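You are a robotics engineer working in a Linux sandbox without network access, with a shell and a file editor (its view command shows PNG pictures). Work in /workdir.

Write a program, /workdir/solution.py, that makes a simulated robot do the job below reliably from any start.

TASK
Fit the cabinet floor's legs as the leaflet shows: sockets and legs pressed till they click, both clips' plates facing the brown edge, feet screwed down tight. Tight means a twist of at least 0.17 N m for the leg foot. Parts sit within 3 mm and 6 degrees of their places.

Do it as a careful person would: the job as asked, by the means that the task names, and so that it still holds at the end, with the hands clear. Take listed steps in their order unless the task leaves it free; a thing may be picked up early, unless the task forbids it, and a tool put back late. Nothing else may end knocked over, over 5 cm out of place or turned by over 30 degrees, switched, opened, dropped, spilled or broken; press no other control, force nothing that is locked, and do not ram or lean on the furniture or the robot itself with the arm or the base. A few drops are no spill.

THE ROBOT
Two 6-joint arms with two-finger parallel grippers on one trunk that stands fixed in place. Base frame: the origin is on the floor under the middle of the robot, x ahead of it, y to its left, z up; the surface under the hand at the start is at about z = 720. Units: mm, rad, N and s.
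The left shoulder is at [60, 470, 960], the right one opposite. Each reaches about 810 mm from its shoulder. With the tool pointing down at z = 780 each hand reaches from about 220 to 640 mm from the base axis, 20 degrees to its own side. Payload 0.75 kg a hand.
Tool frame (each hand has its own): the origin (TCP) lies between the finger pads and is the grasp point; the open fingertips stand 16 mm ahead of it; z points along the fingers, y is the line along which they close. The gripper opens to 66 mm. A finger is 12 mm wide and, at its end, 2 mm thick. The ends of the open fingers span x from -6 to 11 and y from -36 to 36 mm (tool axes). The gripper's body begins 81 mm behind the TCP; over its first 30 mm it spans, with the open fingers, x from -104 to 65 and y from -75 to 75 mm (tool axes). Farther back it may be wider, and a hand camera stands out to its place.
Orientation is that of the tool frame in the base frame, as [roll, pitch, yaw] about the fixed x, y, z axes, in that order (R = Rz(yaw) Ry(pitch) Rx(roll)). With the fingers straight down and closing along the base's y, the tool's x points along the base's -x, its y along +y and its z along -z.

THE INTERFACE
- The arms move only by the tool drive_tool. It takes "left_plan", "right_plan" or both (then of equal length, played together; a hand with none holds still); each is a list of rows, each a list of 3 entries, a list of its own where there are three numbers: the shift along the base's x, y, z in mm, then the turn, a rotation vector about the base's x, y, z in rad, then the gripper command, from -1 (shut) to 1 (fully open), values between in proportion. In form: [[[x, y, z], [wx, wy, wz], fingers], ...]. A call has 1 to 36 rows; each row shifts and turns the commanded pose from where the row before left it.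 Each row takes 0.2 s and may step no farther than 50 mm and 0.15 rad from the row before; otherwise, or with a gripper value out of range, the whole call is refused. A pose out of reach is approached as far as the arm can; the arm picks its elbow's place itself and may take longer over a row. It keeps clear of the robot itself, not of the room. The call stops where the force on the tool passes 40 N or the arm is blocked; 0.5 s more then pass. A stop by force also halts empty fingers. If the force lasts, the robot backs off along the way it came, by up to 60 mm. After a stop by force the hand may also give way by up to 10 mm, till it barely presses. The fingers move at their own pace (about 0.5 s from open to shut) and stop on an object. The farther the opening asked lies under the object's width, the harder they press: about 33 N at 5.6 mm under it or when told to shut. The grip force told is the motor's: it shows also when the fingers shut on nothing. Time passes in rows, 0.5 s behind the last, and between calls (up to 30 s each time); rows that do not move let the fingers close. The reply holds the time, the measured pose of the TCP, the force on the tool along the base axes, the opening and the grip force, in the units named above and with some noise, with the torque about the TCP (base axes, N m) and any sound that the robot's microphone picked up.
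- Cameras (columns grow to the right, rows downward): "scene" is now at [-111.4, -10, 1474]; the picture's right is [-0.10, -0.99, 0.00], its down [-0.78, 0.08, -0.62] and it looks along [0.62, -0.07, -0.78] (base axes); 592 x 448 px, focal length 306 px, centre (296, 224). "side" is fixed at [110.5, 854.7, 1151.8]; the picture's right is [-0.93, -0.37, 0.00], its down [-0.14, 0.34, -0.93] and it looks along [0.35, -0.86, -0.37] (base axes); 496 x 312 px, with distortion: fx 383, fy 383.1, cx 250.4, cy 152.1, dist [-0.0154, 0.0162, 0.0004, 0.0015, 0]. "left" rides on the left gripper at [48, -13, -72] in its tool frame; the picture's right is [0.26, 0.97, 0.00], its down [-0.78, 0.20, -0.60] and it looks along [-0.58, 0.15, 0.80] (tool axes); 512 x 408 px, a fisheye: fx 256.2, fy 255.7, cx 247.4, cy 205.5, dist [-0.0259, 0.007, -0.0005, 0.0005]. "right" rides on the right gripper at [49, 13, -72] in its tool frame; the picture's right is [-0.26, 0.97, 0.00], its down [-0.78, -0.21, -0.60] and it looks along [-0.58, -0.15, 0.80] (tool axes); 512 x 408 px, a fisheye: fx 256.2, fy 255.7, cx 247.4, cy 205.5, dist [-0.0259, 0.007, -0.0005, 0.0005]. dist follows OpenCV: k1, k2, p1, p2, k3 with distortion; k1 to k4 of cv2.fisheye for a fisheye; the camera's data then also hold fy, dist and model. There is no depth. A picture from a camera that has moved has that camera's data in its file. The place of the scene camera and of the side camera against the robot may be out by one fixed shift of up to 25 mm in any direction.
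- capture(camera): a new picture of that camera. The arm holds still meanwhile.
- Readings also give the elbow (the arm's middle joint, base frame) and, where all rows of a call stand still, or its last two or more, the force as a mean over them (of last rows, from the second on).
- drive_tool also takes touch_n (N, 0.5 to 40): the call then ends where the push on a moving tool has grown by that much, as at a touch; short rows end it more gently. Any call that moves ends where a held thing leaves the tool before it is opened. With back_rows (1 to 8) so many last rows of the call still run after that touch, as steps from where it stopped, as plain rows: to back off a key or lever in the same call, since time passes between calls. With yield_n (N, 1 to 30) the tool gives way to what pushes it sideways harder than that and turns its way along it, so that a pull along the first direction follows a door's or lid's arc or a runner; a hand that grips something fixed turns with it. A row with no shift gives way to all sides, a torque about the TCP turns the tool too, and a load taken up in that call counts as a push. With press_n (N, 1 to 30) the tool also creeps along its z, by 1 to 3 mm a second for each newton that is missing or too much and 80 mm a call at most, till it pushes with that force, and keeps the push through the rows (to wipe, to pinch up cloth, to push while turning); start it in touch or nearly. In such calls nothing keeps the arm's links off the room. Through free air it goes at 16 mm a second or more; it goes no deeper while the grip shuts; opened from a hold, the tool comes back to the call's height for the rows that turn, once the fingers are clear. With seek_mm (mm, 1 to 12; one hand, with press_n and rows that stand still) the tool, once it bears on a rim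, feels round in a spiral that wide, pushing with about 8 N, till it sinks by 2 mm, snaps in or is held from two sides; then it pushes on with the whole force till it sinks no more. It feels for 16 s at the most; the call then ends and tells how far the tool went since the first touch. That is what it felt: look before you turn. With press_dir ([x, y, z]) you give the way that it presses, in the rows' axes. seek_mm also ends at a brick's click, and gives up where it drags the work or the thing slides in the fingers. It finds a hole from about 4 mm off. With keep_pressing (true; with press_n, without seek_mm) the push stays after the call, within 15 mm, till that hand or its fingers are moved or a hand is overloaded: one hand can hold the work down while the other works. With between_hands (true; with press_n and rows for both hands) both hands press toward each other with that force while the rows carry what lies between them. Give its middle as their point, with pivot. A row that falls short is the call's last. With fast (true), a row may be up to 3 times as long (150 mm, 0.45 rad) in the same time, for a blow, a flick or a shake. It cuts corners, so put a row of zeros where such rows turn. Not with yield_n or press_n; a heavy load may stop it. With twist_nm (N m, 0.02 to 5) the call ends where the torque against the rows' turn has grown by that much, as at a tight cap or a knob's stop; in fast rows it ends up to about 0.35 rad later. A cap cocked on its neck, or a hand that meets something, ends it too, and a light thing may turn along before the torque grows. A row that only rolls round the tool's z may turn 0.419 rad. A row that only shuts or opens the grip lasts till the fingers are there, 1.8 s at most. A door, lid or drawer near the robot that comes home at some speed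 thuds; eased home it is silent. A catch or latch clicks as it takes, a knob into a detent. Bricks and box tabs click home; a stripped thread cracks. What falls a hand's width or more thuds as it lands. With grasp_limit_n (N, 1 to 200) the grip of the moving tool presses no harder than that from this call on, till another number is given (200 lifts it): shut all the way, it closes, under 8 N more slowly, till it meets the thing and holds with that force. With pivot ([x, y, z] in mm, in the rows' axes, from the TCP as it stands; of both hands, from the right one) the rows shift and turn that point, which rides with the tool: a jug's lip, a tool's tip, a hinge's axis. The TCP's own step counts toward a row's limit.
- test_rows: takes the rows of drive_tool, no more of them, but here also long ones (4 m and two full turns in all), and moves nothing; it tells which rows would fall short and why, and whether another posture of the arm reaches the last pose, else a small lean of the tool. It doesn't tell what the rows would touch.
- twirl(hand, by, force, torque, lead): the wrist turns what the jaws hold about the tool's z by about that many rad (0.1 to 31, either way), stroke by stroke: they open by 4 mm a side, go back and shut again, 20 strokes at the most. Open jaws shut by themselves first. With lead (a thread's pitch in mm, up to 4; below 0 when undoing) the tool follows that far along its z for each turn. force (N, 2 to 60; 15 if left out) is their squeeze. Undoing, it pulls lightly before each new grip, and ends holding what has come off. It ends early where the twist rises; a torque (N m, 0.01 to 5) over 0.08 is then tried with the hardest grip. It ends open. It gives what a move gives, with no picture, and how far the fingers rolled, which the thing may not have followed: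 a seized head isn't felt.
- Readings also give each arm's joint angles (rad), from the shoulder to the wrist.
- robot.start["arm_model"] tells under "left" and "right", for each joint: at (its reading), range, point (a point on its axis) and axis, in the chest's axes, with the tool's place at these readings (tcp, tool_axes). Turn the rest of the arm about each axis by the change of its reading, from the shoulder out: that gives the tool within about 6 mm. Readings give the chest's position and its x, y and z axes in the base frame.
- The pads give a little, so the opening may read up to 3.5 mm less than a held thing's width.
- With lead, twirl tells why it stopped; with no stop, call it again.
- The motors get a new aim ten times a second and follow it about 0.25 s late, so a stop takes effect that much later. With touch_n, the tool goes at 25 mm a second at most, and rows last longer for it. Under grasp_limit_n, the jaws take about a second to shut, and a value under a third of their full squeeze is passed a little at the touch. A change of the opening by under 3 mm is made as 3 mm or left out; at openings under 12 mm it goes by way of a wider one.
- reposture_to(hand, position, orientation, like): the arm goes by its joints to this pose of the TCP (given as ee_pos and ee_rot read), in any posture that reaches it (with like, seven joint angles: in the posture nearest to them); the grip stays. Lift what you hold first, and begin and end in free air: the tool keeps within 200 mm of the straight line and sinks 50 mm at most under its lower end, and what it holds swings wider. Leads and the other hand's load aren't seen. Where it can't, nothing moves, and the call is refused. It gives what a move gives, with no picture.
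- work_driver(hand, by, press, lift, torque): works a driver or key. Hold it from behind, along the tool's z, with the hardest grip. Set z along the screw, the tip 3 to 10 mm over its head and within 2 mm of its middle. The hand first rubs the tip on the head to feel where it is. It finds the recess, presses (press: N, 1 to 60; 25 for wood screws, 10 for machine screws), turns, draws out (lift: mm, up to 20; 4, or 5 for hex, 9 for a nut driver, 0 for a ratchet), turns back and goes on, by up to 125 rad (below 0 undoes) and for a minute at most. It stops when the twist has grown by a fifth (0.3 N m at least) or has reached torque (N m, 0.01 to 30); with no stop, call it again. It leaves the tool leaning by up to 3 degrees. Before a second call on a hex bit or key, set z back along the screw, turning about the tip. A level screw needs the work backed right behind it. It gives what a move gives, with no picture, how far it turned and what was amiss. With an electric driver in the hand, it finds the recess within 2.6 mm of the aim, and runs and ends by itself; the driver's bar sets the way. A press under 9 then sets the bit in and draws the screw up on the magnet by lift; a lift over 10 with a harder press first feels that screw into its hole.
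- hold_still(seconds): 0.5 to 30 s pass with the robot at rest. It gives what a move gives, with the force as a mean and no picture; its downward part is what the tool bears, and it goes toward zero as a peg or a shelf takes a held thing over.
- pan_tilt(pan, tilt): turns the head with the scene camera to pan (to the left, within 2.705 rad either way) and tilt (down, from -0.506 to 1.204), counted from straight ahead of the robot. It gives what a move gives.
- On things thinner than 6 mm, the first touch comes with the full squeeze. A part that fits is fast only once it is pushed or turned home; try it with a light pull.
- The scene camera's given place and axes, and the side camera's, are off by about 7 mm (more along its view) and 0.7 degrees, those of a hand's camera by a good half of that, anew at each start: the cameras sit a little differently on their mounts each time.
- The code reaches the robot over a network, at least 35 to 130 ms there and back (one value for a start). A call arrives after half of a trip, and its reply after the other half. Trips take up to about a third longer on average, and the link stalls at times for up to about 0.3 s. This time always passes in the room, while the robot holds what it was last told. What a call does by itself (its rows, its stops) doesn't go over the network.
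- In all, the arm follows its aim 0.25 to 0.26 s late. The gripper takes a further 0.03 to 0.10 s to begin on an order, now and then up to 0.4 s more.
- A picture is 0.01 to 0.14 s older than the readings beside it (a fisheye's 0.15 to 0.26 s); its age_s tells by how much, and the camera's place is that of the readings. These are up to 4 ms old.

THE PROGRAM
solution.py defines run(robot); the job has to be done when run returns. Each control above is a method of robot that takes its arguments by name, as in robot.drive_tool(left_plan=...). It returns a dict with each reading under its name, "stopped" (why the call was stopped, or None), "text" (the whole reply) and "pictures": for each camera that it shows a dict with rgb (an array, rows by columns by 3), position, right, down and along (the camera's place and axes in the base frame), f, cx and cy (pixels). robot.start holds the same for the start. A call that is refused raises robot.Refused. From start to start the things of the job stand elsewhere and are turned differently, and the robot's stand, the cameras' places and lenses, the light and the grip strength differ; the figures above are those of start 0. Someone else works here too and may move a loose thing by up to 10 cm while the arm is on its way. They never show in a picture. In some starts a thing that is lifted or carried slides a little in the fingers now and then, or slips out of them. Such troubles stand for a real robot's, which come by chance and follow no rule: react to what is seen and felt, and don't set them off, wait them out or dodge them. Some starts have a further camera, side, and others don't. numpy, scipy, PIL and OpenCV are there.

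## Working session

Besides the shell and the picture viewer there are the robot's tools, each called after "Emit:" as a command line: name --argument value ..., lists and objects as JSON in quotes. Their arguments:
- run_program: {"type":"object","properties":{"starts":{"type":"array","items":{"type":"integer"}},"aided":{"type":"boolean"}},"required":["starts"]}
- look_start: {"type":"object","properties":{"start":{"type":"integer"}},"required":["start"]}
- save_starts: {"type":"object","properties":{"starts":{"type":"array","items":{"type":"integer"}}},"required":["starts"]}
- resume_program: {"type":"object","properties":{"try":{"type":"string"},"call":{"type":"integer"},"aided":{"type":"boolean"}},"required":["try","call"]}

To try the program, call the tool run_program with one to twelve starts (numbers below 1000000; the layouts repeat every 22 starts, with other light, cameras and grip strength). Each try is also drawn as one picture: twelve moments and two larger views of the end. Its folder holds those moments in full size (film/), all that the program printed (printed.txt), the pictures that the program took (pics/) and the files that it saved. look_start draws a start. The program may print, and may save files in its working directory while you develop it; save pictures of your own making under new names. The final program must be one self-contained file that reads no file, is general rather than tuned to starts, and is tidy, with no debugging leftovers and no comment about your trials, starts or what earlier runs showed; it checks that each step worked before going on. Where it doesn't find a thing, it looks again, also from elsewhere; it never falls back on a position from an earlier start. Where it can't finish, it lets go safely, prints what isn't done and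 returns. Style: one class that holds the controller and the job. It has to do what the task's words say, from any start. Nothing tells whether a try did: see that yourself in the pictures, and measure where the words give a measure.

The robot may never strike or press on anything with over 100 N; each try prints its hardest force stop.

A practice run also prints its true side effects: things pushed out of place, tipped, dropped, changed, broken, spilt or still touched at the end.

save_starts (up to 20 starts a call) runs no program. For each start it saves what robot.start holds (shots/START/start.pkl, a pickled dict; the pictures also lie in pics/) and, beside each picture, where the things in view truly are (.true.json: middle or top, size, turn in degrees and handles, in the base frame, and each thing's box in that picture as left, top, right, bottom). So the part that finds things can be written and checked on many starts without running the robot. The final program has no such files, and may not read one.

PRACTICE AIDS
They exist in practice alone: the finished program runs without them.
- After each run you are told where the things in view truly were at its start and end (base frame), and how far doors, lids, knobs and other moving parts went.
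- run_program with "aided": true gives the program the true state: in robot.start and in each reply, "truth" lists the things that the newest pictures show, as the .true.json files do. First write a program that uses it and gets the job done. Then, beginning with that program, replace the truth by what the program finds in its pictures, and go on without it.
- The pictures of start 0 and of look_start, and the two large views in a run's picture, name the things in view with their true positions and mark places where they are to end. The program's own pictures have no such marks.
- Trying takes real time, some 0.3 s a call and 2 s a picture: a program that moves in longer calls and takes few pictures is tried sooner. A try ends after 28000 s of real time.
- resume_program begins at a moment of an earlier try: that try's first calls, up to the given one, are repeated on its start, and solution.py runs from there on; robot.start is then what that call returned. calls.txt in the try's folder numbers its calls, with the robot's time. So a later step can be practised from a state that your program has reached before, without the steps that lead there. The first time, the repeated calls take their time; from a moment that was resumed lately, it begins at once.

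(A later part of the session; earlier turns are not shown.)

```bash
cd /workdir && cat src/a_geom.py src/b_vision.py
```

```text
"""Fits a cabinet floor's legs: four sockets, four legs, two toe-kick clips and four feet.

Poses are 4 x 4 matrices in the base frame, lengths are in mm. A part's own frame has its z along
the part's axis, pointing up when the part is fitted.
"""
import heapq
from itertools import product
from types import SimpleNamespace as Record

import cv2
import numpy as np
from scipy.optimize import least_squares
from scipy.spatial.transform import Rotation

X, Y, Z = np.eye(3)
DEG = np.pi / 180
FLIP = np.diag([1., -1, -1, 1])


# ---------------------------------------------------------------- geometry

def altered(record, **changes):
    return Record(**{**vars(record), **changes})


def unit(v):
    v = np.asarray(v, float)
    return v / (np.linalg.norm(v, axis=-1, keepdims=True) + 1e-12)


def norm(v):
    return np.linalg.norm(v, axis=-1)


def wrap(angle, period=2 * np.pi):
    return (angle + period / 2) % period - period / 2


def turn(vector):
    return cv2.Rodrigues(np.array(vector, float))[0]


def rotvec(matrix):
    return Rotation.from_matrix(matrix[:3, :3]).as_rotvec()


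def angle_between(a, b):
    return np.arccos(np.clip(unit(a) @ unit(b), -1, 1))


def swing(a, b):
    """The least rotation that takes direction a to direction b."""
    return turn(unit(np.cross(a, b) + 1e-9 * X) * angle_between(a, b))


def pose(position=(0, 0, 0), axes=np.eye(3)):
    T = np.eye(4)
    T[:3, :3], T[:3, 3] = axes, position
    return T


def inverse(T):
    return pose(-T[:3, 3] @ T[:3, :3], T[:3, :3].T)


def apply(T, points):
    return np.asarray(points, float) @ T[:3, :3].T + T[:3, 3]


def shifted(T, by):
    return pose(by) @ T


def spun(angle):
    return pose(axes=turn(angle * Z))


def nudged(T, step):
    """T shifted by step[:3] and turned about its own origin by step[3:], in the outer axes."""
    return pose(T[:3, 3] + step[:3], turn(step[3:]) @ T[:3, :3])


def difference(A, B):
    """The step that nudges B to A."""
    return np.r_[A[:3, 3] - B[:3, 3], rotvec(A[:3, :3] @ B[:3, :3].T)]


def heading_of(v):
    return np.arctan2(v[..., 1], v[..., 0])


def pointing(heading, lean):
    """Tool axes with the fingers leaning from straight down toward a heading, the camera below."""
    return turn(heading * Z) @ turn(-lean * Y) @ np.diag([-1., 1, -1])


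# ---------------------------------------------------------------- the arms

UPPER_ARM, FOREARM, HAND = np.array([60., 0, 300]), 300., 199.7
JOINT_LOW = np.array([-2.93, -1.7, 0.15, -2.93, -1.7, -2.93])
JOINT_HIGH = np.array([2.93, 1.2, 2.99, 2.93, 2.08, 2.93])
LEAST_BEND = 34.5 * DEG  # of the elbow: the arm follows its aim poorly when it is nearly straight
PLAY = np.array([0.14, 0.68, 0.32, 0.1, 0.2, 0.12]) * DEG
STIFFNESS = np.array([80., 300, 280, 42, 105, 40]) * 1e3
FLANGE = np.array([[0, 0, 1.], [0, 1, 0], [-1, 0, 0]])


def chain(shoulder, q):
    """The tool's pose, and a point on each joint's axis with its direction."""
    waist = turn(q[0] * Z)
    upper = waist @ turn(q[1] * Y)
    fore = upper @ turn((q[2] - np.pi / 2) * Y)
    rolled = fore @ turn(q[3] * X)
    hand = rolled @ turn(q[4] * Y) @ turn(q[5] * X)
    elbow = shoulder + upper @ UPPER_ARM
    wrist = elbow + fore[:, 0] * FOREARM
    points = np.array([shoulder, shoulder, elbow, wrist, wrist, wrist])
    axes = np.array([Z, upper[:, 1], upper[:, 1], fore[:, 0], rolled[:, 1], hand[:, 0]])
    return pose(wrist + hand[:, 0] * HAND, hand @ FLANGE), points, axes


def forward(shoulder, q):
    return chain(shoulder, q)[0]


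def wrist_span(shoulder, T):
    return T[..., :3, 3] - HAND * T[..., :3, 2] - shoulder


def solve(shoulder, T):
    """Joint angles, elbow up and wrist bent down, for a tool pose or an array of them."""
    wrist, upper = wrist_span(shoulder, T), norm(UPPER_ARM)
    span = np.clip(norm(wrist), 50, upper + FOREARM - 1e-6)
    crank = np.arctan2(UPPER_ARM[0], UPPER_ARM[2])
    at_shoulder = np.arccos((upper ** 2 + span ** 2 - FOREARM ** 2) / (2 * upper * span))
    at_elbow = np.arccos((upper ** 2 + FOREARM ** 2 - span ** 2) / (2 * upper * FOREARM))
    q0 = heading_of(wrist)
    q1 = np.arctan2(norm(wrist[..., :2]), wrist[..., 2]) - at_shoulder - crank
    q2 = np.pi - at_elbow + crank
    along = np.stack([np.cos(q0) * np.sin(q1 + q2), np.sin(q0) * np.sin(q1 + q2), np.cos(q1 + q2)], -1)
    sideways = np.stack([-np.sin(q0), np.cos(q0), 0 * q0], -1)
    M = np.stack([along, sideways, np.cross(along, sideways)], -2) @ T[..., :3, :3] @ FLANGE.T
    return np.stack([q0, q1, q2, np.arctan2(M[..., 1, 0], -M[..., 2, 0]), np.arccos(np.clip(M[..., 0, 0], -1, 1)),
                     np.arctan2(M[..., 0, 1], M[..., 0, 2])], -1)


def droop(shoulder, q):
    """How far the arm's weight bends each joint beyond its command."""
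    T, points, _ = chain(shoulder, q)
    outward = np.array([np.cos(q[0]), np.sin(q[0]), 0])
    elbow, wrist, hand = (np.array([points[2], points[3], points[3] + 85 * T[:3, 2]]) - shoulder) @ outward
    about_shoulder = 9.81 * (0.4 * elbow + 0.35 * (elbow + wrist) + 0.8 * hand)
    about_elbow = 9.81 * (0.35 * (wrist - elbow) + 0.8 * (hand - elbow))
    return np.array([0, about_shoulder / 370e3, about_elbow / 420e3, 0, 0, 0])


def bend(shoulder, q, force, at):
    """How far the commands must lead the joints for the tool to exert a force at a point."""
    _, points, axes = chain(shoulder, q)
    return (np.cross(at - points, force) * axes).sum(1) / STIFFNESS


# ---------------------------------------------------------------- shapes

def tube(radius, low, high, bore=0., at=(0, 0), gap=0.):
    """A round solid along z; gap is half the angle of a slot that opens toward +x."""
    return Record(radius=radius, low=low, high=high, bore=bore, centre=np.array([*at, 0.]), gap=gap)


def block(low, high):
    return Record(radius=0, low=np.array(low, float), high=np.array(high, float))


def first_hit(solids, origin, rays):
    """The distance along each ray to the solids, inf where it misses them."""
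    nearest = np.full(len(rays), np.inf)
    rays = np.where(np.abs(rays) < 1e-9, 1e-9, rays)
    for s in solids:
        if not s.radius:
            a, b = (s.low + 0.05 - origin) / rays, (s.high - 0.05 - origin) / rays
            enter, leave = np.minimum(a, b).max(1), np.maximum(a, b).min(1)
        else:
            o, d = (origin - s.centre)[..., :2], rays[:, :2]
            square = (d * d).sum(1)
            middle = -(d * o).sum(1) / square
            miss = (o * o).sum(-1) / square - middle ** 2
            half = np.sqrt(np.maximum((s.radius - 0.05) ** 2 / square - miss, 0))
            a, b = (s.low + 0.05 - origin[..., 2]) / rays[:, 2], (s.high - 0.05 - origin[..., 2]) / rays[:, 2]
            enter, leave = np.maximum(middle - half, np.minimum(a, b)), np.minimum(middle + half, np.maximum(a, b))
            if s.bore:
                half = np.sqrt(np.maximum((s.bore + 0.05) ** 2 / square - miss, 0))
                for _ in range(2):
                    at = o + d * enter[:, None]
                    in_slot = at[:, 0] > np.cos(s.gap) * norm(at)
                    through = (np.abs(np.maximum(enter, 0) - middle) < half) | (in_slot & (enter < middle - half))
                    enter = np.where(through, middle + half + 1e-6, np.where(in_slot, np.inf, enter))
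                    enter = np.minimum(enter, 1e6)
        nearest = np.where((enter < leave) & (enter > 0), np.minimum(nearest, enter), nearest)
    return nearest


def edge_points(solids, eye, spacing):
    """Points and tangents along all edges of the solids, with the round sides' limbs from the eye."""
    points, tangents = [], []

    def line(a, b):
        n = max(1, round(norm(b - a) / spacing))
        points.append(a + np.outer((np.arange(n) + 0.5) / n, b - a))
        tangents.append(np.tile(unit(b - a), (n, 1)))

    for s in solids:
        if not s.radius:
            for corner in np.ndindex(2, 2, 2):
                start = np.where(corner, s.high, s.low)
                for axis in np.flatnonzero(np.array(corner) == 0):
                    line(start, np.where(np.arange(3) == axis, s.high, start))
            continue
        for radius in filter(None, (s.radius, s.bore)):
            n = max(10, round(2 * (np.pi - s.gap) * radius / spacing))
            a = s.gap + (np.arange(n) + 0.5) / n * 2 * (np.pi - s.gap)
            for z in (s.low, s.high):
                points.append(s.centre + np.c_[radius * np.cos(a), radius * np.sin(a), np.full(n, z)])
                tangents.append(np.c_[-np.sin(a), np.cos(a), np.zeros(n)])
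            offset = (eye - s.centre)[:2]
            angles = [s.gap, -s.gap] if s.gap else []
            if norm(offset) > radius and (radius == s.radius or s.gap):
                limbs = wrap(heading_of(offset) + np.array([1, -1]) * np.arccos(radius / norm(offset)))
                angles += list(limbs[np.abs(limbs) > s.gap])
            for a in angles:
                foot = s.centre + radius * np.array([np.cos(a), np.sin(a), 0])
                line(foot + s.low * Z, foot + s.high * Z)
    return np.concatenate(points), np.concatenate(tangents)


def outline(shape, eye):
    """The edges seen from the eye: points, directions across them, and tints.

    Where an edge bounds the shape, the direction points away from it and the tint is the mix of colours
    that rises that way. Inner edges have no tint.
    """
    points, tangents = edge_points(shape.solids, eye, shape.spacing)
    rays = unit(points - eye)
    seen = first_hit(shape.solids, eye, rays) > norm(points - eye) - 0.8
    points, across = points[seen], unit(np.cross(tangents[seen], rays[seen]))
    plus, minus = (np.isinf(first_hit(shape.solids, eye, unit(points + 0.5 * s * across - eye))) for s in (1, -1))
    across[minus] *= -1
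    return points, across, np.outer(plus != minus, shape.tint)


# ---------------------------------------------------------------- pictures

def make_view(picture):
    axes = Rotation.from_matrix(np.column_stack([picture[k] for k in ('right', 'down', 'along')])).as_matrix()
    rgb = cv2.GaussianBlur(np.asarray(picture['rgb'], np.float32), (0, 0), 0.6)
    view = Record(rgb=rgb, T=pose(picture['position'], axes), fisheye=picture.get('model') == 'fisheye',
                  focal=np.array([picture['f'], picture.get('fy', picture['f'])]),
                  centre=np.array([picture['cx'], picture['cy']]), dist=picture.get('dist', [0, 0, 0, 0]),
                  clear=np.zeros(rgb.shape[:2], np.uint8))
    view.clear[3:-3, 3:-3] = 1
    if view.fisheye:
        rows, columns = np.indices(view.clear.shape)
        view.clear[np.hypot(columns - view.centre[0], rows - view.centre[1]) > 1.03 * view.focal[0]] = 0
    return view


def lens_gain(view, angle):
    return 1 + sum(k * angle ** (2 * i + 2) for i, k in enumerate(view.dist[:4]))


def project(view, points):
    local = (points - view.T[:3, 3]) @ view.T[:3, :3]
    off_axis = norm(local[..., :2]) + 1e-9
    if view.fisheye:
        angle = np.minimum(np.arctan2(off_axis, local[..., 2]), 1.5)
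        radius = angle * lens_gain(view, angle)
    else:
        radius = off_axis / np.maximum(local[..., 2], 1e-3)
    return local[..., :2] * (radius / off_axis)[..., None] * view.focal + view.centre


def rays_through(view, pixels):
    plane = (np.asarray(pixels, float) - view.centre) / view.focal
    radius = norm(plane) + 1e-9
    angle = radius if view.fisheye else np.arctan(radius)
    for _ in range(5 * view.fisheye):
        angle = radius / lens_gain(view, angle)
    local = np.concatenate([plane * (np.sin(angle) / radius)[..., None], np.cos(angle)[..., None]], -1)
    return local @ view.T[:3, :3].T


def on_level(view, pixels, z):
    rays = rays_through(view, pixels)
    return view.T[:3, 3] + rays * ((z - view.T[2, 3]) / np.minimum(rays[..., 2], -1e-3))[..., None]


def sample(image, pixels, method=cv2.INTER_LINEAR):
    grid = np.asarray(pixels, np.float32)
    if not grid.size:
        return np.zeros(grid.shape[:-1] + image.shape[2:], image.dtype)
    values = cv2.remap(image, grid.reshape(len(grid), -1, 2), None, method)
    return values.reshape(grid.shape[:-1] + image.shape[2:])


def is_clear(view, pixels):
    return sample(view.clear, pixels, cv2.INTER_NEAREST) > 0


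def find_edges(view, points, across, tints, reach):
    """Searches across each expected edge. Returns what the pose fit needs of those in plain view."""
    pixels = project(view, points)
    slopes = np.stack([(project(view, points + 0.1 * axis) - pixels) * 10 for axis in np.eye(3)], -1)
    along = np.einsum('nij,nj->ni', slopes, np.cross(across, unit(points - view.T[:3, 3])))
    normals = unit(along[:, ::-1] * [1, -1])
    normals *= np.sign(np.einsum('ni,nij,nj->n', normals, slopes, across))[:, None]
    shown = is_clear(view, pixels + 2 * normals) & is_clear(view, pixels - 2 * normals)
    points, pixels, slopes, normals, tints = (a[shown] for a in (points, pixels, slopes, normals, tints))
    bounding = tints.any(1)
    steps = np.arange(-reach - 1.5, reach + 1.6, 0.5)
    places = pixels[:, None] + steps[:, None] * normals[:, None]
    profile = sample(view.rgb, places)
    change = profile[:, 4:] - profile[:, :-4]
    rise = np.where(bounding[:, None], np.einsum('nsc,nc->ns', change, tints), norm(change) / 1.7)
    before, here, after, steps = rise[:, :-2], rise[:, 1:-1], rise[:, 2:], steps[3:-3]
    strength = np.maximum(here - 2, 0) / (np.abs(here) + np.where(bounding, 18, 8)[:, None])
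    strength *= (here >= before) & (here > after) & is_clear(view, places[:, 3:-3])
    best = np.arange(len(points)), (strength * np.exp(-0.7 * (steps / reach) ** 2)).argmax(1)
    curve = np.minimum(before[best] - 2 * here[best] + after[best], -1e-3)
    offsets = steps[best[1]] + 0.25 * np.clip((before[best] - after[best]) / curve, -1, 1)
    return Record(points=points, pixels=pixels, normals=normals, offsets=offsets, strength=strength[best],
                  bounding=bounding, slopes=np.einsum('ni,nij->nj', normals, slopes))


def fit_pose(views, shape, start, spread, reaches=(8, 5, 3, 2, 2), expected=None):
    """Refines a shape's pose by its edges in the views.

    spread says how far the pose may lie from the expected one: six deviations, or a covariance.
    The result holds the pose, its information matrix and the share of the edges that was found.
    """
    expected = start if expected is None else expected
    prior = np.diag(np.asarray(spread, float) ** -2) if np.ndim(spread) == 1 else np.linalg.inv(spread)
    T = start
    for reach in reaches:
        found = []
        for view in views:
            points, across, tints = shape.outline(shape, apply(inverse(T), view.T[:3, 3]))
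            found.append(find_edges(view, apply(T, points), across @ T[:3, :3].T, tints, reach))
        e = Record(**{key: np.concatenate([vars(f)[key] for f in found]) for key in vars(found[0])})
        jacobian = np.c_[e.slopes, np.cross(e.points - T[:3, 3], e.slopes)]
        trust = np.where(e.bounding, 1, 0.4)
        step, drift = np.zeros(6), difference(T, expected)
        for scale in np.linspace(reach, max(0.25 * reach, 0.5), 5):
            misfit = e.offsets - jacobian @ step
            weights = trust * e.strength / (1 + (misfit / scale) ** 2) ** 2 / max(scale, 0.7) ** 2
            information = jacobian.T @ (jacobian * weights[:, None])
            step = np.linalg.solve(information + prior, jacobian.T @ (weights * e.offsets) - prior @ drift)
        T = nudged(T, step)
    agrees = np.minimum(2 * e.strength, 1) * np.exp(-0.5 * (e.offsets - jacobian @ step) ** 2)
    return Record(T=T, information=information, edges=e, agrees=agrees, count=len(agrees),
                  score=(trust * agrees).sum() / (trust.sum() + 3))


# ---------------------------------------------------------------- the floor and the fingers

FLOOR_HALF, FLOOR_THICKNESS, BROWN_EDGE = np.array([112.25, 190.]), 18., 9.5
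HOLES = np.array([[x, y, 0] for x in (-68.35, 67.95) for y in (139.65, -139.65)])
PEG_OFFSET, HOLE_RADIUS = 16., 4.8
WHITE_TINT = (0.4, 0, -1.2)


def floor_outline(shape, eye):
    """The edges of the floor's white face, its holes and the parts fitted to it; the brown edge is toward -x."""
    points, tangents = edge_points([block([*-FLOOR_HALF, 0], [*FLOOR_HALF, 1e-3])], eye, 5)
    keep = (points[:, 2] == 0) & (tangents[:, 2] < 0.5)
    points, tangents = points[keep], tangents[keep]
    outward = np.abs(tangents[:, [1, 0, 2]]) * np.sign(points)
    white_side_shows = (((eye - points) * outward).sum(1) > 0) & (outward[:, 0] >= 0)
    points[white_side_shows, 2] = -FLOOR_THICKNESS
    a = np.arange(14) * np.pi / 7
    ring = np.c_[np.cos(a), np.sin(a), 0 * a]
    holes = [hole + side * PEG_OFFSET * Y + HOLE_RADIUS * ring for hole in HOLES for side in (1, -1)]
    points, outward = np.concatenate([points] + holes), np.concatenate([outward] + [-ring] * len(holes))
    across = unit(np.cross(np.cross(outward, Z), points - eye))
    across *= np.sign((across * outward).sum(1) + 1e-9)[:, None]
    pieces = [(points, across, np.tile(WHITE_TINT, (len(points), 1)))]
    for kind, T in shape.fitted:
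        points, across, tints = outline(kind, apply(inverse(T), eye))
        keep = tints.any(1) & (apply(T, points)[:, 2] > -0.5)
        keep[::2] &= norm(T[:3, 3] - eye) < 170
        pieces.append((apply(T, points[keep]), across[keep] @ T[:3, :3].T, tints[keep]))
    points, across, tints = (np.concatenate(a) for a in zip(*pieces))
    seen = np.ones(len(points), bool)
    for kind, T in shape.fitted:
        seen &= first_hit(kind.solids, apply(inverse(T), eye), unit(points - eye) @ T[:3, :3]) > norm(points - eye) - 1
    return points[seen], across[seen], tints[seen]


def floor_shape(fitted=()):
    return Record(outline=floor_outline, fitted=fitted)


def finger_outline(shape, eye):
    """The straight edges of both fingertips, in the tool's frame."""
    points, across = [], []
    for side in (1, -1):
        y, mirror = shape.opening / 2, np.array([1, side, 1])
        for a, b, outward, n in (((-0.9, y, 15.5), (8.9, y, 15.5), Z, 5),
                                 ((-0.9, y, 15.5), (-17.3, y + 4.6, -29.5), -X - Y, 16),
                                 ((8.9, y + 2.1, 15.5), (15.9, y + 17.3, -19.5), X + Y, 16)):
            a, b = a * mirror, b * mirror
            line = a + np.outer(np.linspace(0.12, 0.88, n), b - a)
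            normal = unit(np.cross(b - a, line - eye))
            points.append(line)
            across.append(normal * np.sign(normal @ (outward * mirror))[:, None])
    points = np.concatenate(points)
    return points, np.concatenate(across), np.tile((0.5, 0.5, 0), (len(points), 1))


def finger_hulls(opening, side):
    """Convex pieces that hide what one finger hides from the hand's camera, in the tool's frame."""
    tip = [(-1.4, -0.3, 16), (9.4, -0.3, 16), (9.4, 2.5, 16), (-1.4, 2.5, 16)]
    waist = [(-14.5, 3.3, -20), (16.4, -0.3, -20), (16.4, 18, -20)]
    root = [(-36, 9, -80), (22, -0.3, -80), (22, 30, -80)]
    boss = [(x, y, z) for y in (8, 33) for x, z in ((12, -23), (21, -30), (24, -40), (24, -80))]
    return [(np.array(piece) + opening / 2 * Y) * [1, side, 1] for piece in (tip + waist, waist + root, boss)]


def hide(view, corners):
    """Marks the picture of a convex body as not to be used."""
    between = corners[:, None, None] + np.linspace(0, 0.5, 4)[:, None] * (corners[None] - corners[:, None])[:, :, None]
    hull = cv2.convexHull(np.round(project(view, between.reshape(-1, 3))).astype(np.int32))
    cv2.fillConvexPoly(view.clear, hull, 0)


def whiteness(view):
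    """A map that is high on the floor's white face, whatever the camera's colour cast."""
    blueness = np.log((view.rgb[..., 2] + 8) / (view.rgb[..., 0] + 8))
    bright = view.rgb[..., 2] / np.percentile(view.rgb[..., 2][view.clear > 0], 97)
    white = np.median(blueness[(bright > 0.85) & (view.clear > 0)])
    return (np.clip(1.6 - (white - blueness) / 0.13, 0, 1) * np.clip(bright / 0.2 - 1.5, 0, 1)).astype(np.float32)


def search_floor(view, around, extent, angles):
    """The floor's rough pose: where a white rectangle of its size best matches the picture."""
    cell, border = 4., 5
    half = np.round(FLOOR_HALF / cell).astype(int)
    template = np.pad(np.ones(2 * half + 1, np.float32), border, constant_values=-3)
    cells = half + border + int(extent / cell)
    grid = np.pad(np.moveaxis(np.indices(2 * cells + 1), 0, -1) - cells, ((0, 0), (0, 0), (0, 1))) * cell
    white, best = (2 * whiteness(view) - 1) * view.clear, (-np.inf, None)
    for angle in angles:
        frame = around @ spun(angle)
        match = cv2.matchTemplate(sample(white, project(view, apply(frame, grid))), template, cv2.TM_CCORR)
        at = np.array(np.unravel_index(match.argmax(), match.shape))
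        if match.max() > best[0]:
            best = match.max(), frame @ pose(grid[tuple(at + half + border)])
    return best[1]
```

```bash
cd /workdir && cat src/c_parts.py
```

```text
# ---------------------------------------------------------------- the parts and the bench

PAD = np.array([3., 0, 7])
ALL_ROUND, HALF_ROUND, FINE_ROUND = range(0, 360, 30), range(0, 180, 15), range(0, 360, 15)
STEEP = (30, 36, 42, 47, 52)


def either_way(spin):
    return [spin + half + aside for half in (0, 180) for aside in (-12, 0, 12)]


def grasp(height, spin, lean, pad=PAD):
    """The tool's pose in a part's frame, with a point of the pads at a height on the part's axis."""
    axes = pointing(spin, lean)
    return pose(height * Z - axes @ pad, axes)


def resting(skin, axes):
    """The pose in which a part with these axes touches a level surface at the origin."""
    return pose(-(skin @ axes[2]).min() * Z, axes)


def grip(width, height, leans, spins=FINE_ROUND, at=(0, 0), firm=True):
    """A spot by which the fingers can take a part. One that isn't firm serves only to move the part, not to fit it."""
    return [(pose([*at, 0]) @ grasp(height, spin * DEG, lean * DEG), width, lean, firm)
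            for lean in sorted({*leans, *(-lean for lean in leans)}) for spin in spins]


def part_kind(name, solids, rests, grips, easy_lean, tint=(1, 0, 0), **traits):
    """A kind of part; angles are in degrees.

    rests: how it can lie, as a tilt, a spin about its own axis and the headings to try.
    easy_lean: up to what angle with its axis the tool holds it well.
    puts: tilts at which it can be let go on the floor, each with the tilt at which it then comes to rest.
    fits: the spins at which it fits its place. seat: how high its middle then is above the floor.
    entry: how much higher than that it first meets what it goes into. bite: how far past that it is surely in.
    """
    skin = edge_points(solids, 1e3 * Y, 7)[0]
    lies = [[spun(heading * DEG) @ resting(skin, turn(tilt * DEG * Y) @ turn(spin * DEG * Z)) for heading in headings]
            for tilt, spin, headings in rests]
    T, width, lean, firm = map(np.array, zip(*grips))
    grasps = Record(T=T, width=width, firm=firm, cost=0.4 * (lean < 0) + (lean / easy_lean) ** 2 + 2 * ~firm)
    return Record(name=name, solids=solids, skin=skin, lies=lies, grasps=grasps, tint=tint, outline=outline, spacing=2.5,
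                  **traits)


SOCKET = part_kind(
    'socket', [tube(28, -7, -3), tube(21, -4, 17, bore=17.5), tube(4.4, -17.3, -6, at=(0, PEG_OFFSET)),
               tube(4.4, -17.3, -6, at=(0, -PEG_OFFSET))],
    rests=[(0, 0, [0]), (24, 0, ALL_ROUND), (36, 0, ALL_ROUND), (109, 0, ALL_ROUND), (180, 0, [0])],
    grips=grip(42, 11.5, range(0, 71, 10)) + grip(56, -5, range(90, 161, 10)), easy_lean=60,
    puts=[(0, 0), (30, 30), (105, 109)], fits=(0, 180), seat=6.7, entry=10.6, bite=3)
LEG = part_kind(
    'leg', [tube(15.9, -37.4, 37.4)], tint=(1.6, 0, -0.8), rests=[(90, 0, HALF_ROUND), (0, 0, [0])],
    grips=grip(32, 18, range(0, 71, 5)) + grip(32, 0, range(60, 121, 10)) + grip(32, -18, range(125, 151, 10))
    + grip(32, 29, range(45, 106, 15), firm=False) + grip(32, -29, range(75, 136, 15), firm=False), easy_lean=200,
    puts=[(90, 90)], fits=FINE_ROUND, seat=42.7, entry=18.4, bite=4)
CLIP = part_kind(
    'clip', [tube(20.6, -7, 7, bore=16.6, gap=45 * DEG), block([-28.1, -19.8, -6.3], [-25.1, 19.8, 6.3]),
             block([-25.2, -4.9, -6.5], [-18, 4.9, 6.5])], tint=(-0.4, 0, 1.2),
    rests=[(0, 0, FINE_ROUND), (90, 0, HALF_ROUND), (90, 180, HALF_ROUND), (90, 90, ALL_ROUND)],
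    grips=grip(41, 5, range(0, 71, 10), (-15, 0, 15, 165, 180, 195))
    + grip(41, 5, (0, 10, 20, *STEEP), (-30, 30, 150, 210), firm=False)
    + grip(41, 5, STEEP[1:], either_way(0), firm=False)
    + grip(39.6, 4, (0, 10, 20, *STEEP), either_way(0), (-26.6, 0), False)
    + grip(14, 5, range(0, 41, 10), either_way(90), (-21.5, 0), False)
    + sum((grip(42.6, 5, STEEP, either_way(90), (-6.8, 13 * side), False)
           + grip(53, 5, STEEP, either_way(51 * side), (-6.8, 2.6 * side), False) for side in (1, -1)), []), easy_lean=35,
    puts=[(0, 0), (25, 0)], fits=(0,), seat=31.7, entry=55.4, bite=2.5)
FOOT = part_kind(
    'foot', [tube(25.1, 3.6, 14.8), tube(9.8, -14.9, 5)],
    rests=[(0, 0, [0]), (50, 0, ALL_ROUND), (90, 0, ALL_ROUND), (180, 0, [0])],
    grips=grip(50, 8, range(0, 91, 10)) + grip(50, 2.5, range(120, 146, 5)), easy_lean=90,
    puts=[(0, 0), (50, 50), (70, 50), (76, 50), (82, 50), (88, 50), (95, 50)], fits=FINE_ROUND, seat=81, entry=14, bite=2.4)
KINDS = (SOCKET, LEG, CLIP, FOOT)
PLATE = pose([-26.6, 0, 0])


def close_up(kind):
    """A part's shape for close pictures, in which a leg may be lighter or darker than what lies behind it."""
    return altered(kind, tint=(0, 0, 0)) if kind is LEG else kind


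TABLE_LEVEL, BOARD_LEVEL = -30., -18.
TABLE_LOW, TABLE_HIGH = np.array([-203., -578]), np.array([330., 578])
BENCH = ([block([-400, -900, -80], [600, 900, TABLE_LEVEL]), block([-165, -440, -40], [155, 440, BOARD_LEVEL]),
          block([-FLOOR_HALF[0] - BROWN_EDGE, -FLOOR_HALF[1], -30], [*FLOOR_HALF, 0])]
         + [tube(19, -30, 0, at=(x, y)) for x in (80.25, -89.75) for y in (405, -405)]
         + [block([x - 6, y - 22.5, -30], [x + 6, y + 22.5, -6]) for x in (95.5, 64.5, -75, -106) for y in (255, -255)])
TRUNK = [block([-200, -700, 400], [170, 700, 885])]
LEAFLET = Record(solids=[block([0, -210, -0.2], [297, 210, 0])], outline=outline, tint=WHITE_TINT, spacing=10)


# ---------------------------------------------------------------- clearances

HAND_BOXES = (((-20, -75, -105), (25, 75, -81), (2, 9, 2)), ((44, -28, -92), (65, 28, -72), (2, 4, 2)),
              ((-108, -22, -143), (-62, 22, -101), (3, 3, 2)), ((-60, -30, -140), (25, 30, -105), (3, 3, 2)),
              ((-35, -35, -235), (35, 35, -165), (2, 2, 2)))
HAND_SPACE = [block(np.subtract(low, 14), np.add(high, 14))
              for low, high, *_ in HAND_BOXES + (((-20, -60, -81), (25, 60, 10)), ((-35, -35, -165), (35, 35, -140)))]


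def hand_points(opening):
    """Points on the hand in the tool's frame, and the room that each of them needs."""
    fingers = []
    for depth in (0, 4, 9, 15, 23, 32, 43, 56, 70, 85):
        front = 8.9 + 0.2 * depth if depth < 36 else 25
        thick = 2.1 + 0.44 * depth if depth < 36 else 34
        fingers += [(x, side * (opening / 2 + y), 15.5 - depth) for side in (1, -1) for y in (0, thick)
                    for x in (-0.9 - 0.37 * depth, 3, front)]
    body = [np.array(low) + np.subtract(high, low) * index / np.subtract(counts, 1)
            for low, high, counts in HAND_BOXES for index in np.ndindex(*counts)]
    points = np.array(fingers + body)
    return points, np.interp(-points[:, 2], [-15, 10, 70], [0, 2, 8])


def solid_set(bodies):
    """Bodies, each a list of solids with a pose, laid out for distance queries."""
    rows = [(apply(T, s.centre + (s.low + s.high) / 2 * Z), T[:3, :3], [s.radius, s.radius, (s.high - s.low) / 2], True)
            if s.radius else (apply(T, (s.low + s.high) / 2), T[:3, :3], (s.high - s.low) / 2, False)
            for solids, T in bodies for s in solids]
    return Record(**{key: np.array(column) for key, column in zip(('middle', 'axes', 'half', 'round'), zip(*rows))})


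def distances(solids, points):
    """How far each point lies outside the nearest solid."""
    middle = points.mean(0)
    near = norm(solids.middle - middle) < norm(solids.half) + norm(points - middle).max() + 40
    local = np.abs((points - solids.middle[near, None]) @ solids.axes[near])
    is_round = solids.round[near]
    local[is_round, :, 0] = norm(local[is_round, :, :2])
    local[is_round, :, 1] = 0
    beyond = local - solids.half[near, None]
    return (norm(np.maximum(beyond, 0)) + np.minimum(beyond.max(-1), 0)).min(0)



# ---------------------------------------------------------------- finding loose parts

CELL, MAP_LEVEL = 2.5, -5.
BOARD_TONE = np.array([0.145, 0, -0.15], np.float32)
MAP = np.stack(np.meshgrid(np.arange(-330, 450, CELL), np.arange(-700, 700, CELL), [MAP_LEVEL], indexing='ij'), -1)[:, :, 0]
SKY = [turn(k * 2.4 * Z) @ turn(np.arcsin(np.sqrt((k + 0.5) / 14)) * Y) @ Z for k in range(12)]


def corners_of(low, high):
    return np.array([np.where(corner, high, low) for corner in np.ndindex(2, 2, 2)], float)


def support_level(point):
    """The height of the panel, board or table at a point in the floor's frame."""
    return max(s.high[2] for s in BENCH[:3] if s is BENCH[0] or (np.abs(point - (s.low + s.high) / 2) < (s.high - s.low) / 2)[:2].all())


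def colour_casts(view, floor):
    """The camera's colour cast, as a logarithm, at each point of the kit board in view. The white floor may be overexposed."""
    points = apply(floor, list(product(range(-140, 141, 20), [*range(-420, -219, 20), *range(220, 421, 20)], [BOARD_LEVEL])))
    pixels = project(view, points[norm(points - view.T[:3, 3]) < 400])
    tones = np.log(sample(view.rgb, pixels[is_clear(view, pixels)]) + 8)
    return list(tones - tones[:, 1:2] - BOARD_TONE)


def colour_maps(view, floor, cast):
    """Maps of the bench from above, for grey and for orange: 1 on a part, -1 beside it and 0 where it isn't seen."""
    tone = np.log(view.rgb + 8) - cast
    warmth, redness, light = tone[..., 0] - tone[..., 2], tone[..., 0] - tone[..., 1], view.rgb[..., 1]
    grey = (0.13 - warmth) / 0.05
    off_panel = altered(view, clear=np.ones_like(view.clear))
    hide(off_panel, apply(floor, corners_of(BENCH[2].low - 6, BENCH[2].high + [6, 6, 0])))
    panel = off_panel.clear == 0
    if (panel & (grey > 0) & (view.clear > 0)).sum() > 200:
        shade = light / np.percentile(light[panel & (grey > 0) & (view.clear > 0)], 80)
        on_white = np.maximum((0.47 - shade) / 0.06, np.minimum((-0.055 - warmth) / 0.025, (0.88 - shade) / 0.05))
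        grey = np.where(panel, np.minimum(grey, on_white), grey)
    grey[view.rgb[..., 0] > 245] = -1
    pixels = project(view, apply(floor, MAP))
    return [sample(np.clip(image, -1, 1).astype(np.float32), pixels) * is_clear(view, pixels)
            for image in (grey, np.minimum(redness - 0.33, warmth - 0.55) / 0.06)]


def silhouette(kind, T, eye, window):
    """Which cells of a window of the map a part covers, seen from the eye; all in the floor's frame."""
    rays = unit(MAP[window] - eye)
    hits = first_hit(kind.solids, apply(inverse(T), eye), rays.reshape(-1, 3) @ T[:3, :3])
    return np.isfinite(hits).reshape(rays.shape[:2]).astype(np.float32)


def match(colours, kind, T, eye, cell, search):
    """Slides a part's silhouette over the map. Returns how well it matches at best, and its pose there."""
    window, wider = (tuple(slice(c - half, c + half + 1) for c in cell) for half in (25, 25 + search))
    inside = silhouette(kind, T, eye, window)
    border = cv2.dilate(inside, np.ones((5, 5))) - inside
    scores = (cv2.matchTemplate(colours[wider], inside, cv2.TM_CCORR)
              - cv2.matchTemplate(np.maximum(colours[wider], 0), border, cv2.TM_CCORR)) / (inside.sum() + 1)
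    shift = np.array(np.unravel_index(scores.argmax(), scores.shape)) - search
    return scores.max(), shifted(T, [*shift * CELL, 0])


def shading_error(view, kind, T):
    """How far a part's picture differs from the shading that light from above would give it."""
    eye = apply(inverse(T), view.T[:3, 3])
    sideways = unit(np.cross(eye, [0.36, 0.48, 0.8]))
    rays = unit((np.argwhere(np.ones((33, 33))) - 16) * 2.6 @ [sideways, np.cross(sideways, unit(eye))] - eye)
    depths = first_hit(kind.solids, eye, rays)
    inner = cv2.erode(np.isfinite(depths).reshape(33, 33).astype(np.uint8), np.ones((2, 2))).ravel() > 0
    points = eye + rays[inner] * (depths[inner, None] - 0.3)
    pixels = project(view, apply(T, points))
    points, pixels = points[is_clear(view, pixels)], pixels[is_clear(view, pixels)]
    if len(points) < 20:
        return 1.
    lit = np.mean([np.isinf(first_hit(kind.solids, points, np.tile(way @ T[:3, :3], (len(points), 1)))) for way in SKY], 0)
    misfit = np.log(sample(view.rgb, pixels)[:, 2] + 10) - 0.6 * np.log(lit + 0.12)
    return np.abs(misfit - np.median(misfit)).mean()


def loose_part(kind, T, quality, known=0., merit=0.):
    """quality tells how well the part was seen, known how sure its spin or the way round it lies is.

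    leeway is by how much the fingers may brush its surroundings, if it can't be taken otherwise.
    """
    return Record(kind=kind, T=T, quality=quality, known=known, merit=merit, misses=[], looks=0, leeway=0)


def appraise(view, floor, colours, cell, kind, start, level):
    """Fits a part to the picture from a rough pose on the bench and judges how well it explains what is seen."""
    eye = apply(inverse(floor), view.T[:3, 3])
    scale = view.focal[0] / norm(start[:3, 3] - eye)
    spread = [8, 8, 4, *[(12 if kind is CLIP or kind is LEG else 7) * DEG] * 3]
    fit = fit_pose([view], kind, floor @ start, spread, np.maximum(np.array([7, 5, 3, 2, 1]) * scale, 2))
    T = inverse(floor) @ fit.T
    cover = match(colours, kind, T, eye, cell, 1)[0]
    if cover < 0.4 or fit.score < 0.3:
        return None
    height = T[2, 3] + (kind.skin @ T[2, :3]).min() - level
    tilt = angle_between(T[:3, 2], Z)
    oddness = min(abs(tilt - angle_between(lies[0][:3, 2], Z)) for lies in kind.lies) if kind is FOOT else 0
    merit = cover + fit.score + fit.agrees.sum() / 330 - (height / 25) ** 2 - (oddness / (35 * DEG)) ** 2
    if kind is LEG and abs(T[2, 2]) > 0.7:
        merit -= 0.5
    if kind is not CLIP:
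        merit -= 2.5 * shading_error(view, kind, fit.T)
    shown = is_clear(view, project(view, apply(fit.T, kind.skin * 1.1))).mean()
    return loose_part(kind, fit.T, (merit + 0.3 * min(scale, 1.5)) * shown ** 3, merit=merit)


def recognise(view, floor, colours, kinds, cell):
    """The kind and pose of part that best explain the picture around a cell of the map, or None."""
    eye, spot = apply(inverse(floor), view.T[:3, 3]), MAP[cell]

    def on_sight_line(z):
        return eye + (spot - eye) * (z - eye[2]) / (spot[2] - eye[2])

    def best_of(starts):
        parts = [appraise(view, floor, colours, cell, kind, T, level) for kind, T in starts]
        return max(filter(None, parts), key=lambda part: part.merit, default=None)

    level, guesses = support_level(on_sight_line(support_level(spot) + 15)), []
    for kind in kinds:
        for lies in kind.lies:
            tries = [match(colours, kind, pose(on_sight_line(level + T[2, 3]), T[:3, :3]), eye, cell, 9) for T in lies]
            guesses += [(cover, kind, T) for cover, T in sorted(tries, key=lambda found: -found[0])[:3]]
    guesses.sort(key=lambda guess: -guess[0])
    part = best_of((kind, T) for cover, kind, T in guesses[:12] if cover > max(0.25, guesses[0][0] - 0.35))
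    if part is None or part.quality < 0.7:
        return part
    sways = [np.r_[0, 0, 0, axis * 15 * DEG] for axis in (0 * X, X, -X, Y, -Y)]
    return best_of((part.kind, nudged(inverse(floor) @ part.T, sway)) for sway in sways) or part


def find_parts(view, floor, maps, wanted):
    """The loose parts of the wanted kinds that a picture shows."""
    eye, parts = apply(inverse(floor), view.T[:3, 3]), []
    below = (eye + (MAP - eye) * (TABLE_LEVEL + 15 - eye[2]) / (MAP_LEVEL - eye[2]))[..., :2]
    in_range = ((norm(MAP - eye) < min(430, 2.3 * (eye[2] - MAP_LEVEL))) & (np.abs(MAP[..., :2] - [60, 0]) < [290, 600]).all(-1)
                & (below > TABLE_LOW - 10).all(-1) & (below < TABLE_HIGH + 10).all(-1))
    for colours, kinds, least in zip(maps, ((SOCKET, LEG, FOOT), (CLIP,)), (0.36, 0.12)):
        colours, open_cells = colours.copy(), in_range.astype(np.uint8)
        kinds = [kind for kind in kinds if kind.name in wanted]
        for _ in range(14 if kinds else 0):
            density = cv2.GaussianBlur(np.maximum(colours, 0), (0, 0), 5) * open_cells
            cell = np.unravel_index(density.argmax(), density.shape)
            if density[cell] < least:
                break
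            part = recognise(view, floor, colours, kinds, cell)
            cv2.circle(open_cells, (int(cell[1]), int(cell[0])), 6 if part else 13, 0, -1)
            if part:
                window = tuple(slice(c - 34, c + 35) for c in cell)
                covered = cv2.dilate(silhouette(part.kind, inverse(floor) @ part.T, eye, window), np.ones((3, 3)))
                colours[window] *= 1 - covered
                where = apply(inverse(floor), part.T[:3, 3])[:2]
                if (all(norm(part.T[:3, 3] - other.T[:3, 3]) > 25 for other in parts)
                        and (where > TABLE_LOW - 5).all() and (where < TABLE_HIGH + 5).all()):
                    parts.append(part)
    return parts


def is_gone(view, floor, maps, part):
    """Whether the picture shows bare bench where a part should be."""
    eye, middle = apply(inverse(floor), [view.T[:3, 3], part.T[:3, 3]])
    if norm(middle - eye) > min(430, 2.5 * (eye[2] - middle[2])):
        return False
    cell = np.round((eye + (middle - eye) * (MAP_LEVEL - eye[2]) / (middle[2] - eye[2]) - MAP[0, 0])[:2] / CELL).astype(int)
    window = tuple(slice(max(c - 25, 0), c + 26) for c in cell)
    inside = silhouette(part.kind, inverse(floor) @ part.T, eye, window)
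    return (maps[part.kind is CLIP][window] * inside).sum() < -0.55 * inside.sum()


def bore_evidence(view, T):
    """Positive if the picture shows that a leg's +z end is the open one, negative if it shows the opposite."""
    eye = apply(inverse(T), view.T[:3, 3])
    end, a = np.sign(eye[2]), np.arange(24) * np.pi / 12
    face = end * LEG.solids[0].high * Z
    facing = unit(eye - face)[2] * end
    middle, rim = (project(view, apply(T, face + radius * np.c_[np.cos(a), np.sin(a), 0 * a])) for radius in (5, 13))
    if facing < 0.3 or not is_clear(view, np.r_[middle, rim]).all():
        return 0.
    middle, rim = (np.median(sample(view.rgb, pixels)[:, 1]) + 5 for pixels in (middle, rim))
    return end * np.clip((0.8 - middle / rim) / 0.2, -1, 1) * min(facing * view.focal[0] / norm(eye - face) / 0.6, 1)


def sight_pegs(view, T):
    """How far a socket seen side on is spun from the pose T, how doubtful that is and whether the pegs show clearly."""
    bare = altered(SOCKET, solids=SOCKET.solids[:2])
    spread = [4, 4, 4, 2 * DEG, 2 * DEG, 2 * DEG]
    body = max((fit_pose([view], bare, shifted(T, T[:3, 2] * along), spread, (12, 8, 5, 3, 2, 2), T) for along in (-4, 0, 4)),
               key=lambda fit: fit.score).T
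    covariance = np.diag([0.5] * 3 + [DEG] * 3) ** 2
    covariance[3:, 3:] += np.outer(body[:3, 2], body[:3, 2]) * (10 * DEG) ** 2
    fits = []
    for spin in range(0, 180, 12):
        fit = fit_pose([view], SOCKET, body @ spun(spin * DEG), covariance, (5, 3, 2, 2))
        on_pegs = (apply(inverse(fit.T), fit.edges.points)[:, 2] < -7.5) & fit.edges.bounding
        fit.merit, fit.spin = (fit.agrees[on_pegs] - 0.4).sum(), wrap(heading_of((inverse(T) @ fit.T)[:, 0]), np.pi)
        fits.append(fit)
    best = max(fits, key=lambda fit: fit.merit)
    rival = max((fit.merit for fit in fits if abs(wrap(fit.spin - best.spin, np.pi)) > 8 * DEG), default=0)
    doubt = np.sqrt(body[:3, 2] @ np.linalg.inv(best.information + np.linalg.inv(covariance))[3:, 3:] @ body[:3, 2])
    return Record(spin=best.spin, doubt=doubt, clear=best.merit > max(rival + 1, 3), merit=best.merit, rival=rival, fit=best)
```

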